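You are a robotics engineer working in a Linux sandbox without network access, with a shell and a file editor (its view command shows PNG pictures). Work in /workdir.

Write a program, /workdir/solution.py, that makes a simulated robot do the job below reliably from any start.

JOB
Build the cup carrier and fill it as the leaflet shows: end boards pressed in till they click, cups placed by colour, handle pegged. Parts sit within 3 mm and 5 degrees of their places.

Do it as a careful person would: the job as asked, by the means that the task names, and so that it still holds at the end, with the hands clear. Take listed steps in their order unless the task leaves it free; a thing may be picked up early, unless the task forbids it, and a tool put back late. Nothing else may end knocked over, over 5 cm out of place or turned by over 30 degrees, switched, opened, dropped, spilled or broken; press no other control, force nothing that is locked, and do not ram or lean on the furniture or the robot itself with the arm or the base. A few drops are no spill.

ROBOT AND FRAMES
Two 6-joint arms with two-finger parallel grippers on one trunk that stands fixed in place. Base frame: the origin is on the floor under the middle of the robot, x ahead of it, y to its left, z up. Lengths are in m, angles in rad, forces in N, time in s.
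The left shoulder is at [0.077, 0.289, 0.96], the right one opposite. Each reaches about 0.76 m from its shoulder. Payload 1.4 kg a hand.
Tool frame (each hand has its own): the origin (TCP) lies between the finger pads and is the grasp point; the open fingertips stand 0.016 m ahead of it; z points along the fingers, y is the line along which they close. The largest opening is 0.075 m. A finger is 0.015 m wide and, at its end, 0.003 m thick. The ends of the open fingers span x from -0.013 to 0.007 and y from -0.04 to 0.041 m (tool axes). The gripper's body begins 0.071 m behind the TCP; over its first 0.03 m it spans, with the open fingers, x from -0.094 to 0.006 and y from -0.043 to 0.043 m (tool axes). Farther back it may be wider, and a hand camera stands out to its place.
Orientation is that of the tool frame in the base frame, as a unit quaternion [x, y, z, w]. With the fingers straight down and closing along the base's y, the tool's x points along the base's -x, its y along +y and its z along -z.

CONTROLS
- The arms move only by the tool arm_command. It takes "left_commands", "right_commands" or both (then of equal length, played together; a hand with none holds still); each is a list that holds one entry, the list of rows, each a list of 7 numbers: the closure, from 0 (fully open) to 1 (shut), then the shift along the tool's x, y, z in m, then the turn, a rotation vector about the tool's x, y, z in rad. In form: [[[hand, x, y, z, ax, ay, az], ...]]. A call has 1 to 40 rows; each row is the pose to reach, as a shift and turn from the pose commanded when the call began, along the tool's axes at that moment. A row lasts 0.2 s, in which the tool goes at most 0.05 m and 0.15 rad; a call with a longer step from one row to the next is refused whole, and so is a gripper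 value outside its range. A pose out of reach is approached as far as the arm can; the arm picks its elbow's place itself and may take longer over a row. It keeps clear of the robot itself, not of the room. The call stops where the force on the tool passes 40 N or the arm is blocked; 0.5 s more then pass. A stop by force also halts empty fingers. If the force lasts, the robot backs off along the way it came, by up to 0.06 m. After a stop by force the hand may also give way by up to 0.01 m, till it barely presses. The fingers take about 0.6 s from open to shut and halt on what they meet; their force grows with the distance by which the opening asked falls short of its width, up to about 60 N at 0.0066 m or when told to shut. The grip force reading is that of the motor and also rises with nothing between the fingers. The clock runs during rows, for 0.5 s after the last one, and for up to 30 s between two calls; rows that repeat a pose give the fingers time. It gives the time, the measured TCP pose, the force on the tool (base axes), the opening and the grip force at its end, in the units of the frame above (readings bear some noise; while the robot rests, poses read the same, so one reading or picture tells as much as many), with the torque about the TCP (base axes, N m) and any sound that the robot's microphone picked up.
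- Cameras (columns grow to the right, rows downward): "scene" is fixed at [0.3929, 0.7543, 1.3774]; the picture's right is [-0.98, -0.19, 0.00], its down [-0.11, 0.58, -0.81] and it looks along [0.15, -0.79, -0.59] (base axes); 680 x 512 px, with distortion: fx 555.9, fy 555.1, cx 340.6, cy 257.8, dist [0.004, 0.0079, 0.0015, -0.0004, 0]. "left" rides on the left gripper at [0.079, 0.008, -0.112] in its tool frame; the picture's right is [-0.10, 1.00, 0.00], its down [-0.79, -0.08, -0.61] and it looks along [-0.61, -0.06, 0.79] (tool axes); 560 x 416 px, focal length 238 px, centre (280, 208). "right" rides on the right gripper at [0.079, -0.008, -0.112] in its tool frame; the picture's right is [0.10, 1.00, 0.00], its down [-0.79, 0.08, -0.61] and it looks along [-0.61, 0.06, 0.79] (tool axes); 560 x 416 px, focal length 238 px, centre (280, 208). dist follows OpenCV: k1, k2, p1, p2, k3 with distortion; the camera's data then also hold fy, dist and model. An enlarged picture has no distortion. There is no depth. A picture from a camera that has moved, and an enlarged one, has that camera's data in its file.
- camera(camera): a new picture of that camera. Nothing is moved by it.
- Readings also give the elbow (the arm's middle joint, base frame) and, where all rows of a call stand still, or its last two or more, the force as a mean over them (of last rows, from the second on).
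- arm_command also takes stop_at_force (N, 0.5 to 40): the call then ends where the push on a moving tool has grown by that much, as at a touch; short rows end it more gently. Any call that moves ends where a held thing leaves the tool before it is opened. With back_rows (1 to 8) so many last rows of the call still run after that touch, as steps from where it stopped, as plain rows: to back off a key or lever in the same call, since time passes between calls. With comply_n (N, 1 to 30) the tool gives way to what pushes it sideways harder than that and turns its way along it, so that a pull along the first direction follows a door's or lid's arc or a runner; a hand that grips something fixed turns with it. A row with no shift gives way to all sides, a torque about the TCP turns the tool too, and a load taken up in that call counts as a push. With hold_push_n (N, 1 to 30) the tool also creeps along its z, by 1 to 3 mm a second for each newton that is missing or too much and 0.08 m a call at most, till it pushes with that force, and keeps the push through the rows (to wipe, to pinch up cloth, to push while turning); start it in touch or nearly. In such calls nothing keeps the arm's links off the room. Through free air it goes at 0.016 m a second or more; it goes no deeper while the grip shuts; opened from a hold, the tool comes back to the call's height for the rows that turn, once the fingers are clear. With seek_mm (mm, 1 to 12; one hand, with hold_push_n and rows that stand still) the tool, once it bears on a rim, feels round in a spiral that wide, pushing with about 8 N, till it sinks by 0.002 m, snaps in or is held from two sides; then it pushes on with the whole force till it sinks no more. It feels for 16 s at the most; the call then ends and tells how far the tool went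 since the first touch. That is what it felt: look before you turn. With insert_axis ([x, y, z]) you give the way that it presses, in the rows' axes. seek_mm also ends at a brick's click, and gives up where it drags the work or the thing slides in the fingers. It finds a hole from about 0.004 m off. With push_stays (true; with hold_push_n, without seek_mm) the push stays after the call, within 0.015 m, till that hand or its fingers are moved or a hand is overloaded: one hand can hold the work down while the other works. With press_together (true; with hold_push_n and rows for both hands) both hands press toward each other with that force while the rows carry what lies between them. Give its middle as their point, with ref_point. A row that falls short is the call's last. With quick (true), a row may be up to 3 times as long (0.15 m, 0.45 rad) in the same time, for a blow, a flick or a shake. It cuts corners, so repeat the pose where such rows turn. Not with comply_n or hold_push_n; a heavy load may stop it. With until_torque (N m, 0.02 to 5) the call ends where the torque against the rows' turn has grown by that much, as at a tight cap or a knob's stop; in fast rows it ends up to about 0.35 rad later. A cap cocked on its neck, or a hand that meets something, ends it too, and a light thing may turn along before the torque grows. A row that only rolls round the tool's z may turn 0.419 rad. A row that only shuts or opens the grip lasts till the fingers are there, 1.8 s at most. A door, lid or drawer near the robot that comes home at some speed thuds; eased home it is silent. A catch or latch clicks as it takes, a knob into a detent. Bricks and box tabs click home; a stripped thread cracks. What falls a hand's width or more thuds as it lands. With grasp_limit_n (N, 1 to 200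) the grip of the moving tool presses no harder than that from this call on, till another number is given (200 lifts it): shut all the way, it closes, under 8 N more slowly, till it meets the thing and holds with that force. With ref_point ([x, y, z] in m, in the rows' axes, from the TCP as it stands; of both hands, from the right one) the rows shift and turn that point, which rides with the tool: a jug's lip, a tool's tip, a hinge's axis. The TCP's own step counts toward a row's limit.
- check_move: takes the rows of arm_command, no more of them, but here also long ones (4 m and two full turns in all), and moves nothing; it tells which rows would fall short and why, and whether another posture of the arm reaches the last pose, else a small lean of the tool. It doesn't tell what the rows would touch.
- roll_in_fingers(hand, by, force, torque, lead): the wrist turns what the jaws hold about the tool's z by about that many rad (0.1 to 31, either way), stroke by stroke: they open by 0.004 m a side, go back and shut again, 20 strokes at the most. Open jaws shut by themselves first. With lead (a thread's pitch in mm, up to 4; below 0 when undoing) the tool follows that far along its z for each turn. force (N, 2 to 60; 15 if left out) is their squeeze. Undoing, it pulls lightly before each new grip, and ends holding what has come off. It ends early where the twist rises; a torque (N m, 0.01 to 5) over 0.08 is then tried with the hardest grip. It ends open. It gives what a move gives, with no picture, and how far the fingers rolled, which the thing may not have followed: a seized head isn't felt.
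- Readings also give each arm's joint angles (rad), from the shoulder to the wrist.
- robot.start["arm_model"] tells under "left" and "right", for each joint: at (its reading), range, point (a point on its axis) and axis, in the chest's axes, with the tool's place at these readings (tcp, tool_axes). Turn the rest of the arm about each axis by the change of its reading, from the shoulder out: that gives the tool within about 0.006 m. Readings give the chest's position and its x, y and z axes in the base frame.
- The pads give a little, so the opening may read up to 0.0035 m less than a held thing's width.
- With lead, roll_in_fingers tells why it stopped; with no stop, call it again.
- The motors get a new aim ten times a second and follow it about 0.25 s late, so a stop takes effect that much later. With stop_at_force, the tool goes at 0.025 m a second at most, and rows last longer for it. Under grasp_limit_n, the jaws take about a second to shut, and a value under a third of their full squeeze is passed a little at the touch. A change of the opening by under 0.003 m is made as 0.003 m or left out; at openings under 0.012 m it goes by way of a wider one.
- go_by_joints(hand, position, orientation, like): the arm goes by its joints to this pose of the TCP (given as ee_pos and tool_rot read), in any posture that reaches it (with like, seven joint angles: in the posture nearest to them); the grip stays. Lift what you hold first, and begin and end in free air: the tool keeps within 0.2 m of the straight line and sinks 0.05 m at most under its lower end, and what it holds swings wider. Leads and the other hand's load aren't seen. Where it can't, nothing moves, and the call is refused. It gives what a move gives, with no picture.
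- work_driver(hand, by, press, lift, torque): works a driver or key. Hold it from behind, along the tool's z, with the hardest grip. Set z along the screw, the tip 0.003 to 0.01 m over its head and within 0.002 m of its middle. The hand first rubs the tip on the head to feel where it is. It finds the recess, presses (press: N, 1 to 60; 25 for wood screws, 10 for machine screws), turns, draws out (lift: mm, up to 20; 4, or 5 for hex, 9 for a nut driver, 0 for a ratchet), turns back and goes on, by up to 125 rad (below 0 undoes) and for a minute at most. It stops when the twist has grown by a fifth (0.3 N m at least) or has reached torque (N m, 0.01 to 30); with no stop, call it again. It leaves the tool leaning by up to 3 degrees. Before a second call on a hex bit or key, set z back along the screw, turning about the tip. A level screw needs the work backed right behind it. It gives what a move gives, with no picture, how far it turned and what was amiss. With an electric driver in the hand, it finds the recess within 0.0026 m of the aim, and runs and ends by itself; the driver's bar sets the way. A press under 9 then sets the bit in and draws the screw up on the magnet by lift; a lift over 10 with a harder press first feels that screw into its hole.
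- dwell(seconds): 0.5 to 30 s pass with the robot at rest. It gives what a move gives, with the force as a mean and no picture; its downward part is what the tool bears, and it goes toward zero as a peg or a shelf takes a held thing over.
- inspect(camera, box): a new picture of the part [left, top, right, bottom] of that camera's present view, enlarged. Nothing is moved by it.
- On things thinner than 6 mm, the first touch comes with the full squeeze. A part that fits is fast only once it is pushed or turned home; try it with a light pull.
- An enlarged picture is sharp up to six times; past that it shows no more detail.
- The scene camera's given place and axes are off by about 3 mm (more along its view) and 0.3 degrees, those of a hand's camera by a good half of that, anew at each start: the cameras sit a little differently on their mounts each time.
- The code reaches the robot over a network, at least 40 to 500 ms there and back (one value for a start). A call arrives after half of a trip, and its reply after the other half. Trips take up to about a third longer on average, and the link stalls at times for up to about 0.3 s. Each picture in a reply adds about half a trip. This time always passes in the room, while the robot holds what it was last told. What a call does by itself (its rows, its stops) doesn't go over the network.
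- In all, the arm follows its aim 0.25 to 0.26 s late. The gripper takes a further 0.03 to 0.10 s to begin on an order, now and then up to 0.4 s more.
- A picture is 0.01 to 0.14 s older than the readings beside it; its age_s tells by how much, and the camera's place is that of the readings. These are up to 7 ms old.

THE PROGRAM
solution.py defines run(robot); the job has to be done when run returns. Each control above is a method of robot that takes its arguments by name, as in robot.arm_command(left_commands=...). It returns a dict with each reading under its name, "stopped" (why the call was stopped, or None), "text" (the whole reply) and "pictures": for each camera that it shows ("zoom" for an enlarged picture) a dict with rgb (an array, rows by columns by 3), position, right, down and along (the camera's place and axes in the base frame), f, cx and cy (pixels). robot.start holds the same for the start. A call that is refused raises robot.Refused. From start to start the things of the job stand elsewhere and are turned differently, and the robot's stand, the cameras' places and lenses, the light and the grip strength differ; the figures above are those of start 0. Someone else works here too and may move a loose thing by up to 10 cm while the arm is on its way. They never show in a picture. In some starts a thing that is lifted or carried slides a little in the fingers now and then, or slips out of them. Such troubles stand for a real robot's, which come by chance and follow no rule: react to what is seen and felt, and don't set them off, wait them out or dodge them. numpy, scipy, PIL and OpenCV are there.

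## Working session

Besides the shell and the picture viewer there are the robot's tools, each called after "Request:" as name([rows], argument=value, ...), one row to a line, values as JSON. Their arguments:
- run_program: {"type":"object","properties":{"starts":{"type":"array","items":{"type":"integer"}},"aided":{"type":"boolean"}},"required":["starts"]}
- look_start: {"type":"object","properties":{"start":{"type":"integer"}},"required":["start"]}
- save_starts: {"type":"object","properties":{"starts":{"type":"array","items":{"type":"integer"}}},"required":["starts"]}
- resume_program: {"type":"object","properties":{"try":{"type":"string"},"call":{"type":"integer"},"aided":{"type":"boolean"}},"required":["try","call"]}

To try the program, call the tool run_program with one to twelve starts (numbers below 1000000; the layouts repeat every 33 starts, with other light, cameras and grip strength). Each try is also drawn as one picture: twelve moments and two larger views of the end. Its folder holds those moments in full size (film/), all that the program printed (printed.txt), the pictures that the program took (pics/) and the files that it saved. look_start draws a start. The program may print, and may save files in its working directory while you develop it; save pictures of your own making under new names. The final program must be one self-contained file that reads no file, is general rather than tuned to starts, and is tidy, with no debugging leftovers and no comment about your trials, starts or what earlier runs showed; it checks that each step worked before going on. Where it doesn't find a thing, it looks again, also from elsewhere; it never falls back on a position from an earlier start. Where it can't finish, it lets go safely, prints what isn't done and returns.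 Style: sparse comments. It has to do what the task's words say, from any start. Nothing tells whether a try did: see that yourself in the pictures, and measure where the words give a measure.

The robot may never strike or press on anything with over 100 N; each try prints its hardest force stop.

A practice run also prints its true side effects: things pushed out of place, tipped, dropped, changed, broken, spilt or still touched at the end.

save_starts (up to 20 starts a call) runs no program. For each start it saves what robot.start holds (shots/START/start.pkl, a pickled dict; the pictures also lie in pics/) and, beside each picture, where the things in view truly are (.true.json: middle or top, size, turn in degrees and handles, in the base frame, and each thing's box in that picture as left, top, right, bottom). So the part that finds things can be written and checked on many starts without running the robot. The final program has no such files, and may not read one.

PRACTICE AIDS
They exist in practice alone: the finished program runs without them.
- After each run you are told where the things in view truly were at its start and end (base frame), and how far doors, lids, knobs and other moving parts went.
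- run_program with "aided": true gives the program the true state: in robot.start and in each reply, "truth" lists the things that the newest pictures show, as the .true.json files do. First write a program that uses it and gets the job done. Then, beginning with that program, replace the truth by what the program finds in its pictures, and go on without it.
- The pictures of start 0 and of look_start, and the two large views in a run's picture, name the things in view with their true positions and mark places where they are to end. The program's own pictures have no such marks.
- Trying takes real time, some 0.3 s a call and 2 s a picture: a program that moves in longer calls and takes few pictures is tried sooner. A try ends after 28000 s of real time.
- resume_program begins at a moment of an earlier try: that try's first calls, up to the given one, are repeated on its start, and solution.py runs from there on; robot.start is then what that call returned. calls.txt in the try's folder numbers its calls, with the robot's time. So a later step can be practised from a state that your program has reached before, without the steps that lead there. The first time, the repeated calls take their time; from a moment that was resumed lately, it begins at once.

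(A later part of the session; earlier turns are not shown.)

```bash
cd /workdir/runs; ls -d 04* ; cat 041*/printed.txt | tail -60; tail -80 041*/log.txt
```

```text
040_start110
040_start111
040_start112
040_start113
040_start114
040_start115
040_start116
040_start117
040_start118
040_start119
040_start121
040_start129
041_start129
the carrier is built, filled and pegged
856 1587s travel right [0, 1, 0]
858 1592s look [2.0] [0.85] 1 [ 0.9  1.   1.2 -0.1  0.   0.1] [1.27, 1.27, 1.27] 0.85 [0.85]
860 1593s look [4.0] [0.85] 0 [ 0.2  0.2  0.5  0.1 -0.  -0. ] [1.26, 1.26, 1.27] 0.84 [0.84]
861 1595s at [ 0.8  0.2  0.4 -0.1  0.1 -0.1]
862 1597s shut 0.0127 [ 0.5 -0.1  0.4  0.  -0.  -0.2]
863 1599s travel left [0, 1, 0]
864 1605s travel right [1, 2, 5]
868 1619s look [2.6] [0.84] 5 [ 2.7 -2.2  1.2  0.1  0.1  0.2] [1.16, 1.24, 1.26] 0.85 [0.85]
875 1629s look [4.0] [0.88] 1 [-0.1  0.2 -1.1  0.  -0.4 -0. ] [1.32, 1.32, 1.32] 0.88 [0.88]
875 1629s checkpoint
875 1629s PLAN peg left True 5.6 [-10.    0.   24.7   0.  122.    0. ] 0.02059914671297136 0.00983958175852588 [ 0.2177  0.2143  2.1819  0.1282  0.7402 -0.7345]
875 1629s travel right [3, 2, 1]
879 1644s travel left [0, 1, 0]
881 1650s look [1.7] [0.86] 11 [ 1.7 -0.5  1.2  0.1 -0.1  0. ] [1.25, 1.28, 1.29] 0.86 [0.86]
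883 1651s look [4.0] [0.87] 0 [ 0.4 -0.  -0.3  0.   0.   0. ] [1.3, 1.31, 1.31] 0.87 [0.87]
884 1653s at [ 1.   2.2 -1.  -0.3  0.1 -0. ]
885 1656s shut 0.0127 [ 0.9  0.7 -1.2 -0.1  0.3 -0. ]
886 1658s travel left [1, 2, 1]
890 1672s watch 1.5 2052 [ 0.1245  0.164  -0.1419]
890 1672s travel right [0, 2, 4]
894 1683s look [1.9, 3.0] [0.85, 0.85] 13 [ 0.1 -1.7  0.8  0.6  0.4 -0.3] [ 1.8  0.9  1.1  0.1  0.3 -0.3] [1.07, 1.27, 1.26] 0.84 [0.83, 0.84]
894 1683s      seen [ 4.2 -6.3 72.4  0.2  0.9  0. ] [0.  0.7 2. ] [-0.8 -0.5  1.3  0.   0.2  0. ]
897 1687s look [2.6, 4.0] [0.82, 0.85] 6 [-0.9  0.6  0.3 -0.  -0.1  0.2] [-0.3  0.6 -0.1 -0.   0.  -0.1] [1.25, 1.25, 1.25] 0.83 [0.81, 0.85]
897 1687s      seen [ 0.   1.1 28.8  0.4  0.3 -0.3] [ 1.9 -0.2  0.5] [-0.  -0.7 -0.1 -0.2  0.4  0.4]
898 1689s      in [ 0.6  0.4 20.3  0.1  0.  -0.2] [0.1 0.3 1.4]
899 1692s      shaken [ 1.6 -0.1 19.  -0.1 -0.3 -0.4] [0.2 0.2 2.6]
901 1692s look [2.8, 4.0] [0.82, 0.85] 6 [-1.6  0.1 -0.8 -0.   0.   0. ] [ 0.2  0.5  1.1  0.1  0.  -0.1] [1.25, 1.25, 1.25] 0.82 [0.81, 0.84]
901 1692s      seen [ 0.8  0.5 20.8 -0.4 -0.9 -0.4] [0.2 0.2 2.6] [ 0.  -0.5 -0.3 -0.1 -0.2  0.1]
903 1695s      step [ 1.7  0.5 21.1 -0.3 -1.1 -0.3] [-0.6  2.2  6.9] 4 [0. 0. 0.]
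904 1696s      step [ 0.7  1.1 20.5 -0.3 -1.  -0.3] [ 0.7 -1.2  4.5] 6 [-0.4839 -0.2574  0.    ]
905 1697s      step [ 1.5  0.1 19.  -0.1 -1.3 -0.5] [-0.3  1.9 10.2] 8 [-0.5948 -0.7619  0.    ]
906 1698s      step [ 0.8  0.2 16.8  0.1 -1.5 -0.6] [-0.4  2.8 10.1] 8 [-0.9532 -0.8051  0.    ]
908 1698s look [2.9, 4.0] [0.82, 0.86] 6 [-0.8  0.   0.   0.  -0.2  0.1] [ 0.1  0.5  0.2 -0.  -0.1 -0. ] [1.25, 1.25, 1.25] 0.82 [0.78, 0.86]
908 1698s      seen [ 0.6  0.  17.6 -0.  -0.2 -0.6] [-0.4  2.8 10.1] [-0.3 -0.4 -0.5  0.   1.2 -0.1]
911 1700s look [2.8, 4.0] [0.82, 0.85] 7 [ 2.1  0.5  0.1  0.   0.2 -0.1] [0.5 0.2 0.2 0.  0.1 0. ] [1.25, 1.25, 1.25] 0.83 [0.81, 0.85]
911 1700s      seen [ 0.7  0.  17.5 -0.1 -0.4 -0.6] [0.9 0.5 0.8] [-0.2 -0.4 -0.5  0.1  1.1 -0.1]
916 1706s look [2.7, 4.0] [0.82, 0.85] 45 [-1.8 -0.5 -0.2 -0.  -0.2  0.2] [-0.5 -0.1  0.4 -0.1  0.1 -0.1] [1.23, 1.23, 1.23] 0.81 [0.79, 0.83]
916 1706s      seen [ 0.1 -0.1 17.5 -0.  -0.5  0. ] [-1.6 -1.1  0. ] [0. 0. 0. 0. 0. 0.]
916 1706s SITS peg 0.017473486834609753
916 1706s checkpoint
916 1706s travel right [3, 2, 0]
919 1717s travel left [0, 1, 0]
920 1721s watch 3.5 1836 [ 0.2029  0.1287 -0.0691]
920 1721s travel right [5, 2, 1]
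925 1737s look [4.0, 3.9] [0.82, 0.82] 56 [ 1.1 -0.5 -0.3 -0.4 -0.2  0.1] [ 0.2 -2.   0.   0.3 -0.2 -0.2] [1.22, 1.2, 1.21] 0.82 [0.81, 0.83]
925 1737s      seen [-0.  -0.1 17.6 -0.2 -0.5 -0. ] [-2.3  1.5 -0.8] [0. 0. 0. 0. 0. 0.]
927 1741s at [ 0.1  0.9  0.4 -0.2 -0.1 -0.1]
928 1743s shut 0.0127 [ 0.4  0.8  0.6 -0.1 -0.1  0. ]
930 1743s look [3.7, 3.9] [0.81, 0.82] 14 [0.9 1.1 0.3 0.2 0.1 0.1] [ 0.1  0.6 -2.  -0.2  0.4  0. ] [1.22, 1.21, 1.21] 0.8 [0.8, 0.81]
930 1743s      seen [ 0.3  0.6 18.1 -1.1 -0.4  0.6] [ 0.8 -0.4  2.1] [-0.8 -0.3 -1.3  0.1 -0.5 -0.1]
932 1747s      step [-0.1  0.3 16.4 -0.3 -0.3  0.3] [ 1.1 -0.1  6.8] 4 [0. 0. 0.]
933 1748s      step [-0.2  0.3 16.5 -0.3 -0.3  0.2] [1.4 0.4 8.2] 4 [ 0.0926 -0.1559  0.    ]
934 1749s      step [-0.4  0.4 16.2 -0.3 -0.3  0.3] [-1.9  0.9  7.1] 6 [ 0.2141 -0.3363  0.    ]
935 1750s      step [-0.2  0.1 16.1 -0.3 -0.2  0.2] [ 0.1 -0.5 10.4] 8 [ 0.4301 -0.5494  0.    ]
937 1750s look [3.8, 4.0] [0.81, 0.81] 17 [ 0.3 -0.3 -2.2 -0.1 -0.1 -0.1] [ 0.3  1.2 -0.1 -0.3 -0.3  0.1] [1.21, 1.2, 1.2] 0.79 [0.8, 0.78]
937 1750s      seen [ 0.6 -0.1 18.   0.5  0.2  0.2] [ 0.1 -0.5 10.4] [-1.2 -0.3 -1.   0.2 -0.3 -0.1]
938 1752s      step [ 0.3 -0.  17.7  0.4  0.3 -0. ] [-1.6  1.  10.8] 10 [ 0.5645 -0.6413  0.    ]
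939 1752s      step [ 1.8 -1.4 15.3  0.5  0.2 -0.2] [ 0.7  0.6 11.8] 12 [ 0.4021 -0.5604  0.    ]
940 1754s      step [ 0.1  0.4 12.8  0.3  0.   0.1] [-0.7  0.4 12.1] 12 [-0.3286  0.0704  0.    ]
941 1754s      step [ 1.2 -0.2 11.9  0.3 -0.1 -0.2] [ 0.8  1.  12.8] 12 [-0.3772 -0.0392  0.    ]
943 1754s look [3.9, 4.0] [0.82, 0.82] 14 [ 0.6 -0.8  0.1  0.1 -0.1 -0.3] [ 0.7 -0.2  1.1  0.1 -0.1  0.1] [1.21, 1.2, 1.21] 0.79 [0.8, 0.77]
943 1754s      seen [ 0.2  0.  11.1  0.1 -0.5 -0.2] [ 0.8  1.  12.8] [-1.8 -0.3 -0.1  0.3 -0.4 -0.1]
944 1756s      step [-0.5  0.5  9.5  0.1 -0.5 -0. ] [-0.7  0.2 13.4] 14 [-1.0028  0.1184  0.    ]
945 1757s      step [-1.1  0.9  6.7  0.3 -0.6  0.1] [ 0.1  0.5 12.8] 14 [-1.2612 -0.0431  0.    ]
946 1758s      step [-0.6  0.4 -0.6  0.1 -0.5 -0.1] [-2.7  1.1 14.2] 14 [-1.2493 -0.3641  0.    ]
950 1762s look [4.0, 4.0] [0.82, 0.82] 12 [-0.  -1.5  1.7  0.1  0.3  0.1] [ 0.6 -0.   1.2 -0.  -0.  -0.2] [1.19, 1.18, 1.19] 0.75 [0.78, 0.71]
950 1762s      seen [ 0.2  0.1 -0.2  0.5 -0.6 -0.4] [ 0.4 -0.9  0.4] [-1.7 -0.3 -0.2  0.1 -0.5 -0. ]
955 1767s look [4.0, 4.0] [0.83, 0.81] 16 [-0.9 -0.3 -1.1 -0.3 -0.1  0.1] [ 0.   0.3 -0.   0.   0.1 -0.1] [1.21, 1.21, 1.22] 0.8 [0.83, 0.77]
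955 1767s      seen [ 0.2 -0.1 -0.4  0.4 -0.3 -0. ] [-0.1 -0.5 -0.7] [0. 0. 0. 0. 0. 0.]
955 1767s SITS peg 0.0005313293523646677
955 1767s checkpoint
955 1767s watch 1.6 595 [ 0.0238 -0.2074 -0.1375]
955 1767s travel left [0, 2, 1]
957 1772s watch 1.3 1153 [ 0.1915  0.0831 -0.1375]
957 1772s travel right [1, 2, 2]
962 1780s look [1.6, 1.5] [0.81, 0.82] 20 [ 2.7  0.1  0.8 -0.   0.2 -0.4] [-3.  -0.6 -2.6  0.  -0.1  0.4] [1.19, 1.2, 1.2] 0.77 [0.87, 0.59]
962 1780s review [('long slat', 0.2), ('long slat', 0.4), ('long slat', 0.1), ('cross slat', 0.1), ('cross slat', 0.2), ('end board', 0.5), ('end board', 0.5), ('green cup', 1.3), ('green cup', 1.2), ('blue cup', 0.3), ('blue cup', 1.0), ('white cup', 1.4), ('white cup', 1.2), ('handle bar', 1.6), ('peg', 0.4), ('peg', 0.6)]
962 1780s travel left [0, 1, 0]
963 1786s travel right [0, 1, 0]
964 1791s end 217 36
```

```bash
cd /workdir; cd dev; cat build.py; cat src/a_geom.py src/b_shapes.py
```

```text
import glob,sys
src=[open(f).read().strip('\n') for f in sorted(glob.glob('/workdir/dev/src/*.py'))]
text='\n\n\n'.join(src)+'\n'
if 'final' in sys.argv:
    text=''.join(l for l in text.splitlines(True) if '#DBG' not in l)
else:
    r=[a for a in sys.argv[1:] if a.endswith('.pkl')]
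    text+=f'\nRESUME={r[0] if r else None!r}\n'+open('/workdir/dev/spy.py').read()+open('/workdir/dev/live.py').read()+''.join(open(a).read() for a in sys.argv[1:] if a.endswith('.py'))
compile(text,'solution.py','exec')
open('/workdir/solution.py','w').write(text);print(len(text.splitlines()),'lines')
import contextlib
import itertools
import math
import re
from collections import Counter

import cv2
import numpy as np
from scipy import ndimage
from scipy.optimize import least_squares
from scipy.spatial import cKDTree
from scipy.spatial.transform import Rotation

MM = 1e-3
DEG = math.pi / 180
TABLE = 0.73
EX, EY, EZ = np.eye(3)
DOWN = np.diag([-1.0, 1.0, -1.0, 1.0])
norm, inv = np.linalg.norm, np.linalg.inv


class Failed(Exception):
    pass


class Upset(Failed):
    """A trouble that another go may mend; `lost` has to be looked for once it has come `patience` times."""

    def __init__(self, text, lost=None, patience=1):
        super().__init__(text)
        self.lost, self.patience = lost, patience


class Stopped(Upset):
    pass


class Slid(Upset):
    pass


# ---------------------------------------------------------------- poses

def first(items):
    return items[0]


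def ramp(x, lo, hi):
    return np.clip((x - lo) / (hi - lo), 0, 1)


def unit(v):
    return v / np.maximum(norm(v, axis=-1, keepdims=True), 1e-12)


def wrap(a, period=2 * math.pi):
    return (a + period / 2) % period - period / 2


def pose(p=(0, 0, 0), r=(0, 0, 0)):
    T = np.eye(4)
    T[:3, :3] = r if np.ndim(r) == 2 else cv2.Rodrigues(np.array(r, float))[0]
    T[:3, 3] = p
    return T


def shift(x=0.0, y=0.0, z=0.0):
    return pose((x, y, z))


def turn(x=0.0, y=0.0, z=0.0):
    return pose(r=(x, y, z))


def flat(x, y, yaw, z=TABLE):
    return pose((x, y, z), (0, 0, yaw))


def hanging(x, y, z, heading=0.0, lean=0.0, sway=0.0):
    """A tool pose with the fingers down; angles in degrees, a lean takes the fingertips toward the heading."""
    return flat(x, y, heading * DEG, z) @ turn(y=-lean * DEG) @ turn(x=sway * DEG) @ DOWN


def twist(T):
    return np.r_[T[:3, 3], Rotation.from_matrix(T[:3, :3]).as_rotvec()]


def untwist(d):
    return pose(d[:3], d[3:])


def apply(T, X):
    return np.asarray(X) @ T[:3, :3].T + T[:3, 3]


def yaw_of(T):
    return math.atan2(T[1, 0], T[0, 0])


def levelled(T):
    return flat(*T[:2, 3], yaw_of(T))


def between(A, B, s):
    return A @ untwist(s * twist(inv(A) @ B))


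def spread(xy, z, tilt, yaw):
    return np.array([xy * MM, xy * MM, z * MM, tilt * DEG, tilt * DEG, yaw * DEG])
# ---------------------------------------------------------------- shapes of the parts (drawn in mm)

def trapezoids(loops, normal):
    u = unit(np.cross(normal, np.eye(3)[np.argmin(np.abs(normal))]))
    v = np.cross(normal, u)
    a = np.vstack(loops)
    b = np.vstack([np.roll(loop, -1, 0) for loop in loops])
    ua, ub = a @ u, b @ u
    cuts = np.unique(np.round(ua, 4))
    out = []
    for lo, hi in zip(cuts, cuts[1:]):
        k = (ua - (lo + hi) / 2) * (ub - (lo + hi) / 2) < 0
        p, q = (a[k] + (b[k] - a[k]) * ((c - ua[k]) / (ub[k] - ua[k]))[:, None] for c in (lo, hi))
        order = np.argsort((p + q) @ v)
        out += [[p[i], q[i], q[j], p[j]] for i, j in zip(order[::2], order[1::2])]
    return out


def band(lower, upper):
    n = len(lower)
    return [[np.array([lower[i], lower[(i + 1) % n], upper[(i + 1) % n], upper[i]])] for i in range(n)]


def tube(rings):
    return [face for lower, upper in zip(rings, rings[1:]) for face in band(lower, upper)]


def solid(rings, holes=(), pockets=()):
    """Faces of a body lofted through rings; holes run right through it, pockets open at its last ring."""
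    faces = tube(rings)
    for h in (*holes, *pockets):
        faces += tube([ring[::-1] for ring in h])
    faces.append([rings[0][::-1]] + [h[0] for h in holes])
    faces.append([rings[-1]] + [h[-1][::-1] for h in (*holes, *pockets)])
    return faces + [[h[0]] for h in pockets]


class Shape:
    """A mesh: quads that hide things, and edges with the normals of their two faces."""

    def __init__(self, faces, hue=None, grain=4):
        self.hue = hue
        quads, normals, sides = [], [], {}
        for loops in faces:
            loops = [p[norm(p - np.roll(p, 1, 0), axis=1) > 1e-6] for p in loops]
            area = np.cross(loops[0], np.roll(loops[0], -1, 0)).sum(0) if len(loops[0]) > 2 else np.zeros(3)
            if norm(area) < 1e-6:
                continue
            n = unit(area)
            simple = len(loops) == 1 and len(loops[0]) <= 4
            parts = [loops[0][[0, 1, 2, -1]]] if simple else trapezoids(loops, n)
            quads += parts
            normals += [n] * len(parts)
            for p in loops:
                keys = [tuple(x) for x in np.round(p, 4)]
                for a, b in zip(keys, keys[1:] + keys[:1]):
                    sides[a, b] = n
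        edges = [(a, b, n, sides[b, a]) for (a, b), n in sides.items()
                 if a < b and (b, a) in sides and n @ sides[b, a] < 0.9995]
        self.a, self.b, self.n1, self.n2 = np.array(edges).transpose(1, 0, 2) * [[[MM]], [[MM]], [[1]], [[1]]]
        self.sharp = (self.n1 * self.n2).sum(1) < 0.87
        self.quads, self.normals = np.array(quads) * MM, np.array(normals)
        self.lo, self.hi = self.quads.min((0, 1)), self.quads.max((0, 1))
        self.centre, self.radius = (self.lo + self.hi) / 2, norm(self.hi - self.lo) / 2
        self.corners = np.array(list(itertools.product(*zip(self.lo, self.hi))))
        dots = np.vstack([scatter(quad, n, grain * MM) for quad, n in zip(self.quads, self.normals)])
        keep = np.unique(np.round(dots[:, :3] / (0.6 * grain * MM)), axis=0, return_index=True)[1]
        self.dots, self.facing = dots[keep, :3], dots[keep, 3:]


def scatter(quad, normal, gap):
    a, b, c, d = quad
    u = np.linspace(0, 1, int(max(norm(b - a), norm(c - d)) / gap) + 2)[:, None, None]
    v = np.linspace(0, 1, int(max(norm(d - a), norm(c - b)) / gap) + 2)[:, None]
    X = ((a + u * (b - a)) * (1 - v) + (d + u * (c - d)) * v).reshape(-1, 3)
    return np.c_[X, np.tile(normal, (len(X), 1))]


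def oblong(hx, hy, z, x=0, y=0, cut=0):
    pts = [(hx, cut - hy), (hx, hy - cut), (hx - cut, hy), (cut - hx, hy),
           (-hx, hy - cut), (-hx, cut - hy), (cut - hx, -hy), (hx - cut, -hy)]
    return np.array([(x + a, y + b, z) for a, b in (pts if cut else pts[1::2])], float)


def circle(r, z, x=0, n=32):
    a = np.arange(n) * 2 * math.pi / n
    return np.c_[x + r * np.cos(a), r * np.sin(a), np.full(n, float(z))]


def block(x0, x1, y0, y1, z0, z1):
    return solid([oblong((x1 - x0) / 2, (y1 - y0) / 2, z, (x0 + x1) / 2, (y0 + y1) / 2) for z in (z0, z1)])


def plate(half, thick, holes=()):
    """An upright board along x from the right half of its outline: rows of (x, z, bevel, up)."""
    half = np.array([(*p, 0, 0)[:4] for p in half], float)
    x, z, bevel, up = np.vstack([half, half[::-1] * [-1, 1, 1, 1]]).T
    face = z - bevel * up
    rings = [np.c_[x, y + 0 * x, h] for y, h in
             ((thick / 2, face), (thick / 2 - bevel, z), (bevel - thick / 2, z), (-thick / 2, face))]
    return solid(rings, holes)


def notch(x, width, mouth, root, cut, bevel=0):
    up = 1 if mouth > root else -1
    h = up * width / 2
    pts = [(x + h + up * cut, mouth, bevel, up), (x + h, mouth - up * cut), (x + h, root),
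           (x - h, root), (x - h, mouth - up * cut), (x - h - up * cut, mouth, bevel, up)]
    return [p for p in pts if p[0] > 0]


def window(hx, hz, z, y):
    return oblong(hx, hz, 0, 0, z)[:, [0, 2, 1]] + [0, y, 0]


def pocket(hx, hy, x, y, cut):
    return [oblong(hx, hy, 6, x, y), oblong(hx, hy, 14 - cut, x, y), oblong(hx + cut, hy + cut, 14, x, y)]


PITCH = 62
HOLE_Z = 122
PEG_X = 107
END_EDGE = [(74, 50), (40, 66), (18.5, 100), (18.5, 131), (11.5, 138)]
CUP_WALL = [(18.6, 0), (21.7, 8), (23.5, 36), (24.4, 72), (21.3, 72), (0.1, 8)]

BASE = Shape(solid([oblong(116, 77, z, cut=5) for z in (0, 14)], pockets=(
    [pocket(107.5, 3.4, 0, y, 1) for y in (-PITCH, 0, PITCH)]
    + [pocket(4.3, 10.3, x, y, 1) for x in (-93, 93) for y in (-31, 31)])), 'wood')
LONG = Shape(plate([(106, 0, 1, -1), (107, 1), (107, 50, 1, 1)] + notch(93, 9, 50, 29, 2, 1)
                   + notch(31, 9, 50, 29, 2, 1), 6), 'wood')
CROSS = Shape(plate(notch(0, 7.2, 0, 21, 2) + notch(PITCH, 7.2, 0, 21, 2) + [(74, 0), (74, 42)], 8), 'wood')
END = Shape(plate(notch(0, 7.2, 8, 29, 2) + [(21, 8), (21, 1.5), (22.5, 0), (39.5, 0), (41, 1.5), (41, 8)]
                  + notch(PITCH, 7.2, 8, 29, 2) + [(74, 8)] + END_EDGE, 8,
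                  [[window(7.5 + c, 8.6 + c, HOLE_Z, y) for c, y in ((1.2, 4), (0, 2.8), (0, -2.8), (1.2, -4))]]),
            'wood')
BAR = Shape(solid([oblong(122, 7, z, cut=2.5) for z in (-8, 8)],
                  [[circle(r, z, x, 16) for r, z in ((3.3, -8), (3.3, 7.5), (3.8, 8))] for x in (-PEG_X, PEG_X)]), 'wood')
PEG = Shape(solid([circle(r, z, n=24) for r, z in
                   ((1.8, -24), (3, -21.5), (3, 0), (6.8, 0), (6.8, 22.5), (4.9, 25))]), 'red')
CUPS = {hue: Shape(solid([circle(r, z) for r, z in CUP_WALL]), hue) for hue in ('blue', 'white', 'green')}
RACK = Shape(block(-56, 56, -125, 125, 0, 20), 'dark')
LEAFLET = Shape(solid([oblong(2, 210, 0, 2), oblong(2, 210, 265, 142)]), 'white', 8)
STAND = Shape(solid([oblong(50, 22, z) for z in (0, 30)],
                    [[circle(3.5, z, x, 12) for z in (0, 30)] for x in (-25, 25)]), 'wood')

# The finger, in tool axes: (height over the TCP, its back edge in x, its thickness).
FINGER_CUTS = [(-16, -5, 3), (0, -19, 6), (10, -29, 8), (30, -60, 16), (45, -96, 23), (62, -96, 25)]
FINGERS = [Shape(solid([oblong((6.5 - x) / 2, t / 2, -h, (6.5 + x) / 2, side * t / 2)
                        for h, x, t in FINGER_CUTS[::-1]])) for side in (-1, 1)]
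PALM = Shape(block(-96, 7, -44, 44, -90, -62) + solid([circle(32, z, -44, 8) for z in (-200, -90)]), grain=9)
BOOM = Shape(block(-15, 70, -14, 14, -128, -115) + block(66, 102, -26, 26, -140, -106), grain=9)
LIMBS = [Shape(block(-45, 45, -45, 45, -40, 300), grain=25), Shape(block(-40, 285, -40, 40, -20, 95), grain=25),
         Shape(block(-35, 42, -40, 40, -105, 38) + block(42, 100, -30, 30, -102, -25), grain=20)]
TRUNK = Shape(block(-100, 155, -390, 390, 795, 855) + block(-60, 20, -40, 40, 855, 1400)
              + block(0, 115, 245, 355, 855, 990) + block(0, 115, -355, -245, 855, 990), grain=15)
```

```bash
cd /workdir/dev; cat src/c_vision.py src/d_kin.py
```

```text
# ---------------------------------------------------------------- fitting the shapes to pictures

class Node:
    """A frame that rides on its parent; it may carry a shape, and `play` is how far it may be from where it was."""

    def __init__(self, name, shape=None, T=None, parent=None, play=None):
        self.name, self.shape, self.parent, self.play = name, shape, parent, play
        self.T = np.eye(4) if T is None else T
        self.seat, self.share = None, 1.0

    def world(self):
        return self.T if self.parent is None else self.parent.world() @ self.T

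    def chain(self):
        return [self] + ([] if self.parent is None else self.parent.chain())

    def dots(self):
        return apply(self.world(), self.shape.dots)

    def middle(self):
        return apply(self.world(), self.shape.centre)


def corners(node, T=None):
    return apply(node.world() if T is None else T, node.shape.corners)


def settle(poses):
    for node, T in poses.items():
        node.T = T


def camera_pose(picture):
    u, _, vt = np.linalg.svd(np.c_[picture['right'], picture['down'], picture['along']])
    return pose(picture['position'], u @ vt)


def sample(image, uv):
    flat_uv = np.asarray(uv, np.float32).reshape(-1, 2)
    n = len(flat_uv)
    grid = np.zeros((n // 1024 + 1, 1024, 2), np.float32)
    grid.reshape(-1, 2)[:n] = flat_uv
    out = cv2.remap(image, grid, None, cv2.INTER_LINEAR, borderMode=cv2.BORDER_REPLICATE)
    return out.reshape(-1, *image.shape[2:])[:n].reshape(np.shape(uv)[:-1] + image.shape[2:])


def hue_score(tone, hue):
    """How well tones (log colours, less that of the cloth) agree with a hue."""
    a, b, light = tone[..., 0] - tone[..., 1], tone[..., 1] - tone[..., 2], tone.mean(-1)
    if hue == 'wood':
        return ramp(a + b, 0.35, 0.58) * ramp(b - 0.35 * a, -0.05, 0.05) * ramp(a, 0, 0.1)
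    if hue == 'red':
        return ramp(a - 2 * b, 0.1, 0.35) * ramp(a, 0.2, 0.4)
    if hue == 'green':
        return ramp(b - a, 0.15, 0.3) * ramp(a, 0.1, 0)
    if hue == 'blue':
        return np.maximum(ramp(-a - b, 0.15, 0.35), ramp(-b, 0.02, 0.14) * ramp(light, -0.4, -0.8))
    if hue == 'white':
        return ramp(np.hypot(a - 0.17, b - 0.2), 0.2, 0.12) * ramp(light, -0.7, -0.4)
    if hue == 'dark':
        return ramp(light, -0.1, -0.4)
    return ramp(np.hypot(a, b), 0.14, 0.07)


class View:
    """A hand's picture, taken from the frame `eye` past the nodes in `body`."""

    def __init__(self, picture, eye, body=(), cloth=None):
        self.eye, self.body = eye, list(body)
        self.f = float(picture['f'])
        self.c = np.array([picture['cx'], picture['cy']], float) - PIXEL_MIDDLE
        self.rgb = np.ascontiguousarray(picture['rgb'])
        self.size = np.array(self.rgb.shape[1::-1])
        self.cloth = self.commonest_tone() if cloth is None else cloth
        self.tones, self.zoom = {}, 1.0

    def commonest_tone(self):
        spots = np.mgrid[0.3:0.7:0.005, -0.45:0.45:0.005, TABLE:TABLE + 1].reshape(3, -1).T
        tone = np.log(sample(cv2.blur(self.rgb, (5, 5)), self.project(spots[self.sees(spots, [])])) + 14.0)
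        chroma = np.diff(tone)
        near = norm(chroma[::20, None] - chroma, axis=2) < 0.04
        return np.median(tone[near[near.sum(1).argmax()]], 0).astype(np.float32)

    def tone(self, blur):
        if blur not in self.tones:
            self.tones[blur] = np.log(cv2.GaussianBlur(self.rgb.astype(np.float32), (0, 0), blur) + 14) - self.cloth
        return self.tones[blur]

    def freeze(self):
        """Cuts the view loose from its hand, which may then move on."""
        self.eye = Node('eye', T=self.eye.world())
        self.body = [Node(n.name, n.shape, inv(self.eye.T) @ n.world(), self.eye) for n in self.body]
        return self

    def cover(self, nodes):
        """The pixels that the nodes or the robot take up."""
        mask = np.zeros(self.rgb.shape[:2], np.uint8)
        for node in [*nodes, *self.body]:
            P = apply(inv(self.eye.world()) @ node.world(), node.shape.quads)
            for quad in np.round(self.pixels(P[P[..., 2].min(1) > 0.01])).astype(np.int32):
                cv2.fillConvexPoly(mask, quad, 1)
        return cv2.dilate(mask, np.ones((5, 5), np.uint8))

    def pixels(self, P):
        return self.f * P[..., :2] / np.maximum(P[..., 2:], 1e-3) + self.c

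    def project(self, X):
        return self.pixels(apply(inv(self.eye.world()), X))

    def inside(self, uv, margin=2):
        return ((uv >= margin) & (uv <= self.size - 1 - margin)).all(-1)

    def rays(self, uv):
        uv = np.asarray(uv, float)
        return np.concatenate([(uv - self.c) / self.f, np.ones(uv.shape[:-1] + (1,))], -1)

    def on_level(self, uv, z):
        T = self.eye.world()
        d = self.rays(uv) @ T[:3, :3].T
        return T[:3, 3] + d * ((z - T[2, 3]) / d[..., 2:])

    def sees(self, X, hiders, slack=0.4 * MM):
        from_world = inv(self.eye.world())
        P = apply(from_world, X)
        seen = (P[:, 2] > 0.02) & self.inside(self.pixels(P))
        reach = 1 - slack / norm(P, axis=1)
        for node in [*self.body, *hiders]:
            pick = np.flatnonzero(seen)
            if not len(pick):
                break
            s, T = node.shape, from_world @ node.world()
            origin, d = inv(T)[:3, 3], P[pick] @ T[:3, :3] + 1e-12
            t0, t1 = (s.lo - origin) / d, (s.hi - origin) / d
            enter, leave = np.minimum(t0, t1).max(1), np.maximum(t0, t1).min(1)
            near = (enter <= leave) & (leave > 0) & (enter < reach[pick])
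            if not near.any():
                continue
            pick, d = pick[near], d[near]
            depth = ((s.quads[:, 0] - origin) * s.normals).sum(1)
            front = depth < -1e-7
            V = s.quads[front] - origin
            walls = np.cross(V, np.roll(V, -1, 1)).transpose(1, 2, 0)
            i, j = np.nonzero(np.logical_and.reduce([d @ wall <= 1e-14 for wall in walls]))
            t = depth[front][j] / np.minimum((d[i] * s.normals[front][j]).sum(1), -1e-12)
            seen[pick[i[t < reach[pick[i]]]]] = False
        return seen

    def shows(self, node, hiders):
        """The area, in pixels, over which the node should show, and the part of it that has its hue."""
        T, s = node.world(), node.shape
        step = len(s.dots) // 400 + 1
        X = apply(T, s.dots[::step] + 0.5 * MM * s.facing[::step])
        sight = self.eye.world()[:3, 3] - X
        area = (sight * (s.facing[::step] @ T[:3, :3].T)).sum(1) / norm(sight, axis=1) ** 3
        area = np.maximum(area, 0) * self.sees(X, hiders) * step * (3.5 * MM * self.f) ** 2
        return area.sum(), area @ hue_score(sample(self.tone(0.7), self.project(X)), s.hue)


PIXEL_MIDDLE = 0.5


class Outline:
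    """Points on the edges of a node that a view can see, and the picture's edges near each of them."""

    def __init__(self, view, node, hiders, gap):
        self.view, self.node = view, node
        s, T = node.shape, inv(view.eye.world()) @ node.world()
        sight = unit(inv(T)[:3, 3] - (s.a + s.b) / 2)
        f1, f2 = (s.n1 * sight).sum(1), (s.n2 * sight).sum(1)
        rim = (f1 > 0) != (f2 > 0)
        A, B = apply(T, s.a), apply(T, s.b)
        k = np.flatnonzero((rim | (s.sharp & (f1 > 0))) & (np.maximum(A[:, 2], B[:, 2]) > 0.03))
        length = norm(np.cross(s.b[k] - s.a[k], sight[k]), axis=1) * view.f / np.maximum((A + B)[k, 2] / 2, 0.08)
        count = np.clip(np.round(length / gap), 1, 150).astype(int)
        e = np.repeat(k, count)
        along = (np.arange(len(e)) - np.repeat(np.cumsum(count) - count, count) + 0.5) / np.repeat(count, count)
        span = np.repeat(length / count, count)
        X = s.a[e] + (s.b - s.a)[e] * along[:, None]
        ok = span > (0.3 if s is PEG else 1.2)
        ok[ok] = view.sees(apply(node.world(), X[ok]), hiders)
        e = e[ok]
        self.X, self.span, self.rim = X[ok], np.minimum(span[ok], gap), rim[e]
        self.tangent, self.out = unit(s.b - s.a)[e], unit(s.n1 + s.n2)[e]
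        self.weight = self.span / gap

    def locate(self):
        T = inv(self.view.eye.world()) @ self.node.world()
        self.P = apply(T, self.X)
        return self.view.pixels(self.P)

    def aim(self):
        self.uv = self.locate()
        R = (inv(self.view.eye.world()) @ self.node.world())[:3, :3]
        self.along = unit(self.view.pixels(self.P + 1e-4 * self.tangent @ R.T) - self.uv)
        self.normal = self.along[:, ::-1] * [1, -1]
        outward = self.view.pixels(self.P + 1e-4 * self.out @ R.T) - self.uv
        self.normal *= np.where((self.normal * outward).sum(1) < 0, -1, 1)[:, None]

    def profile(self, reach, blur):
        """Strength of the picture's edges along each point's normal."""
        self.aim()
        step = max(0.5, blur * 0.6)
        pad = int(round((1.2 + blur) / step))
        offsets = np.arange(-int(reach / step) - pad, int(reach / step) + pad + 1) * step
        side = np.linspace(-0.4, 0.4, 5)[:, None, None] * self.span[:, None] * self.along
        grid = (self.uv + side)[:, :, None] + offsets[:, None] * self.normal[:, None]
        tone = sample(self.view.tone(blur), grid).mean(0)
        slope = (tone[:, pad + 1:tone.shape[1] - pad + 1] - tone[:, pad - 1:-pad - 1]) * (0.6 + blur) / step
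        grey = slope.mean(2)
        strength = np.sqrt(grey ** 2 + 1.5 * ((slope - grey[..., None]) ** 2).sum(2))
        own = hue_score(tone, self.node.shape.hue)
        inner, outer = own[:, :-2 * pad], own[:, 2 * pad:]
        fits = np.where(self.rim[:, None], inner, np.maximum(inner, outer))
        return offsets[pad:-pad], strength, 0.1 + 0.9 * fits

    def search(self, reach, blur):
        offsets, g, fits = self.profile(reach, blur)
        left, mid, right = g[:, :-2], g[:, 1:-1], g[:, 2:]
        worth = np.where((mid > left) & (mid >= right), ramp(mid, 0.015, 0.3) ** 0.7 * fits[:, 1:-1], 0)
        where = offsets[1:-1] + (offsets[1] - offsets[0]) * np.clip(
            (right - left) / np.maximum(2 * (2 * mid - left - right), 1e-9), -0.5, 0.5)
        top = np.argsort(-worth, 1)[:, :5]
        self.found, self.worth = np.take_along_axis(where, top, 1), np.take_along_axis(worth, top, 1)

    def match(self, width):
        miss = self.found - ((self.locate() - self.uv) * self.normal).sum(1)[:, None]
        w = self.worth * np.exp(-0.5 * (miss / width) ** 2)
        total = w.sum(1)
        return (w * miss).sum(1) / (total + 1e-9), total / (total + 0.12)

    def spill(self):
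        """For each point, whether the node's hue goes on beyond its rim."""
        beyond = sample(self.view.tone(0.7), self.locate() + (2 + self.view.zoom) * self.normal)
        return self.rim * hue_score(beyond, self.node.shape.hue)

    def jacobian(self, free):
        eye, P = self.view.eye.world(), self.P
        grad = np.c_[self.normal, -(self.normal * P[:, :2]).sum(1) / P[:, 2]] * (self.view.f / P[:, 2:]) @ eye[:3, :3].T
        X = apply(eye, P)
        J = np.zeros((len(P), 6 * len(free)))
        for i, node in enumerate(free):
            sign = (node in self.node.chain()) - (node in self.view.eye.chain())
            if sign:
                T = node.world()
                J[:, 6 * i:6 * i + 6] = sign * np.c_[grad @ T[:3, :3], np.cross(X - T[:3, 3], grad) @ T[:3, :3]]
        return J


COARSE = [(14, 2.0, 6, 3), (7, 1.2, 3, 1.5), (4, 0.7, 1.5, 0.7), (3, 0.7, 0.8, 0.6)]
FINE, WIDE = COARSE[1:], [(26, 3.2, 11, 5)] + COARSE


class Fit:
    """Moves the nodes in `free` (node: spread of its prior) till the edges of `nodes` lie on those in the views."""

    def __init__(self, views, nodes, hiders, free, stages=COARSE, priors=None, gap=9):
        order = list(free)
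        priors = {**{n: n.T if n.seat is None else n.seat for n in order}, **(priors or {})}
        stiff = np.concatenate([np.maximum(free[n], 1e-6) ** -2.0 for n in order] or [np.zeros(0)])
        H = np.diag(stiff)
        for k, (reach, blur, wide, narrow) in enumerate(stages):
            if k in (0, len(stages) - 2):
                lines = [Outline(v, n, hiders, gap) for v in views for n in nodes]
                lines = [o for o in lines if len(o.X)]
            scales = [o.view.zoom ** (0.3 + 0.23 * (len(stages) - 1 - k)) for o in lines]
            for o, scale in zip(lines, scales):
                o.search(reach * scale, blur * scale)
            J = np.vstack([o.jacobian(order) for o in lines] or [np.zeros((0, len(stiff)))])
            for width in np.geomspace(wide, narrow, 6) if lines and order else ():
                miss, w = np.hstack([np.array(o.match(width * s)) * [o.weight ** 0, o.weight / (1 + width * s) ** 2]
                                     for o, s in zip(lines, scales)])
                off = np.concatenate([twist(inv(priors[n]) @ n.T) for n in order])
                H = J.T @ (J * w[:, None]) + np.diag(stiff)
                step = 1.3 * np.linalg.solve(H, J.T @ (w * miss) - stiff * off)
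                for i, n in enumerate(order):
                    n.T = n.T @ untwist(step[6 * i:6 * i + 6])
        self.lines, self.covariance = lines, inv(H)
        self.cost = sum(((twist(inv(priors[n]) @ n.T) / np.maximum(free[n], 1e-6)) ** 2).sum() for n in order)
        for o in lines:
            o.hold = o.match(0.8 * o.view.zoom ** 0.5)[1]

    def support(self, nodes, view=None):
        """The share of the nodes' edge points that the pictures bear out, and their number."""
        lines = [o for o in self.lines if o.node in nodes and view in (None, o.view)]
        count = sum(o.weight.sum() for o in lines)
        return sum((o.hold * o.weight).sum() for o in lines) / max(count, 1e-6), count
# ---------------------------------------------------------------- the arm's joints

Q_LOW = np.array([-2.583, -1.536, 0.035, -1.536, 0.035, -2.059])
Q_HIGH = np.array([3.019, 2.059, 3.054, 1.536, 3.107, 2.059])
UPPER_ARM, FOREARM, FOREARM_BEND = 0.264, math.hypot(0.245, 0.06), math.atan2(0.06, 0.245)
WRIST_LINK, WRIST = 0.074, np.array([-0.044, 0.0, -0.1663])
STRETCHED = math.cos(0.31)


def links(side, q):
    """The frames of the six joints and the tool's pose; side is 1 for the left arm, -1 for the right."""
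    steps = [(shift(0.06, 0.3 * side, 0.96), turn(z=-side * q[0])), (shift(x=0.02), turn(y=q[1])),
             (shift(z=UPPER_ARM), turn(y=q[2] - math.pi / 2)), (shift(0.245, 0, 0.06), turn(y=q[3] - math.pi / 2)),
             (shift(z=-WRIST_LINK), turn(x=side * (q[4] - math.pi / 2))), (np.eye(4), turn(z=side * q[5]))]
    frames = list(itertools.accumulate((a @ b for a, b in steps), np.matmul))
    return frames + [frames[-1] @ DOWN @ pose(-WRIST)]


def forward(side, q):
    return links(side, q)[-1]


def joint_rates(side, q):
    frames = links(side, q)
    axes = np.array([sign * F[:3, k] for F, k, sign in zip(frames, (2, 1, 1, 1, 0, 2), (-side, 1, 1, 1, side, side))])
    arms = frames[-1][:3, 3] - np.array([F[:3, 3] for F in frames[:6]])
    return np.r_[np.cross(axes, arms).T, axes.T]


def off_shelf(x, z):
    """The distance from the shelf on which the arms stand."""
    return np.hypot(np.maximum(x - 0.162, 0), np.maximum(z - 0.86, 0))


def backward(side, T, offsets=0.0):
    """Joint angles (elbow up) for one pose or a stack of poses, and how far they stay inside their limits."""
    R = T[..., :3, :3]
    x, y, z = np.moveaxis(T[..., :3, 3] + R @ WRIST - [0.06, 0.3 * side, 0.96], -1, 0)
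    az = np.arctan2(y, x)
    c, s = np.cos(az)[..., None], np.sin(az)[..., None]
    M = R @ DOWN[:3, :3]
    radial, sideways, up = c * M[..., 0, :] + s * M[..., 1, :], c * M[..., 1, :] - s * M[..., 0, :], M[..., 2, :]
    pitch = np.arctan2(radial[..., 2], up[..., 2])
    r, h = np.hypot(x, y) - 0.02 + WRIST_LINK * np.sin(pitch), z + WRIST_LINK * np.cos(pitch)
    cos_elbow = (r * r + h * h - UPPER_ARM ** 2 - FOREARM ** 2) / (2 * UPPER_ARM * FOREARM)
    elbow = np.arccos(np.clip(cos_elbow, -1, STRETCHED))
    q2 = np.arctan2(r, h) - np.arctan2(FOREARM * np.sin(elbow), UPPER_ARM + FOREARM * np.cos(elbow))
    q3 = elbow + FOREARM_BEND
    true = np.stack([-side * az, q2, q3, pitch + math.pi - q2 - q3,
                     math.pi / 2 - side * np.arcsin(np.clip(sideways[..., 2], -1, 1)),
                     side * np.arctan2(sideways[..., 0], sideways[..., 1])], -1)
    q = true - offsets
    inside = np.minimum(np.minimum(q, true) - Q_LOW, Q_HIGH - np.maximum(q, true)).min(-1)
    palm = T[..., :3, 3] + R @ [-0.044, 0, -0.07]
    room = np.minimum.reduce([off_shelf(0.06 + (r + 0.02) * c[..., 0], 0.96 + h) - 0.048,
                              off_shelf(0.06 + x, 0.96 + z) - 0.04, off_shelf(palm[..., 0], palm[..., 2]) - 0.045])
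    return q, np.minimum.reduce([inside, 3 * (STRETCHED - 0.007 - cos_elbow), 10 * room])
```

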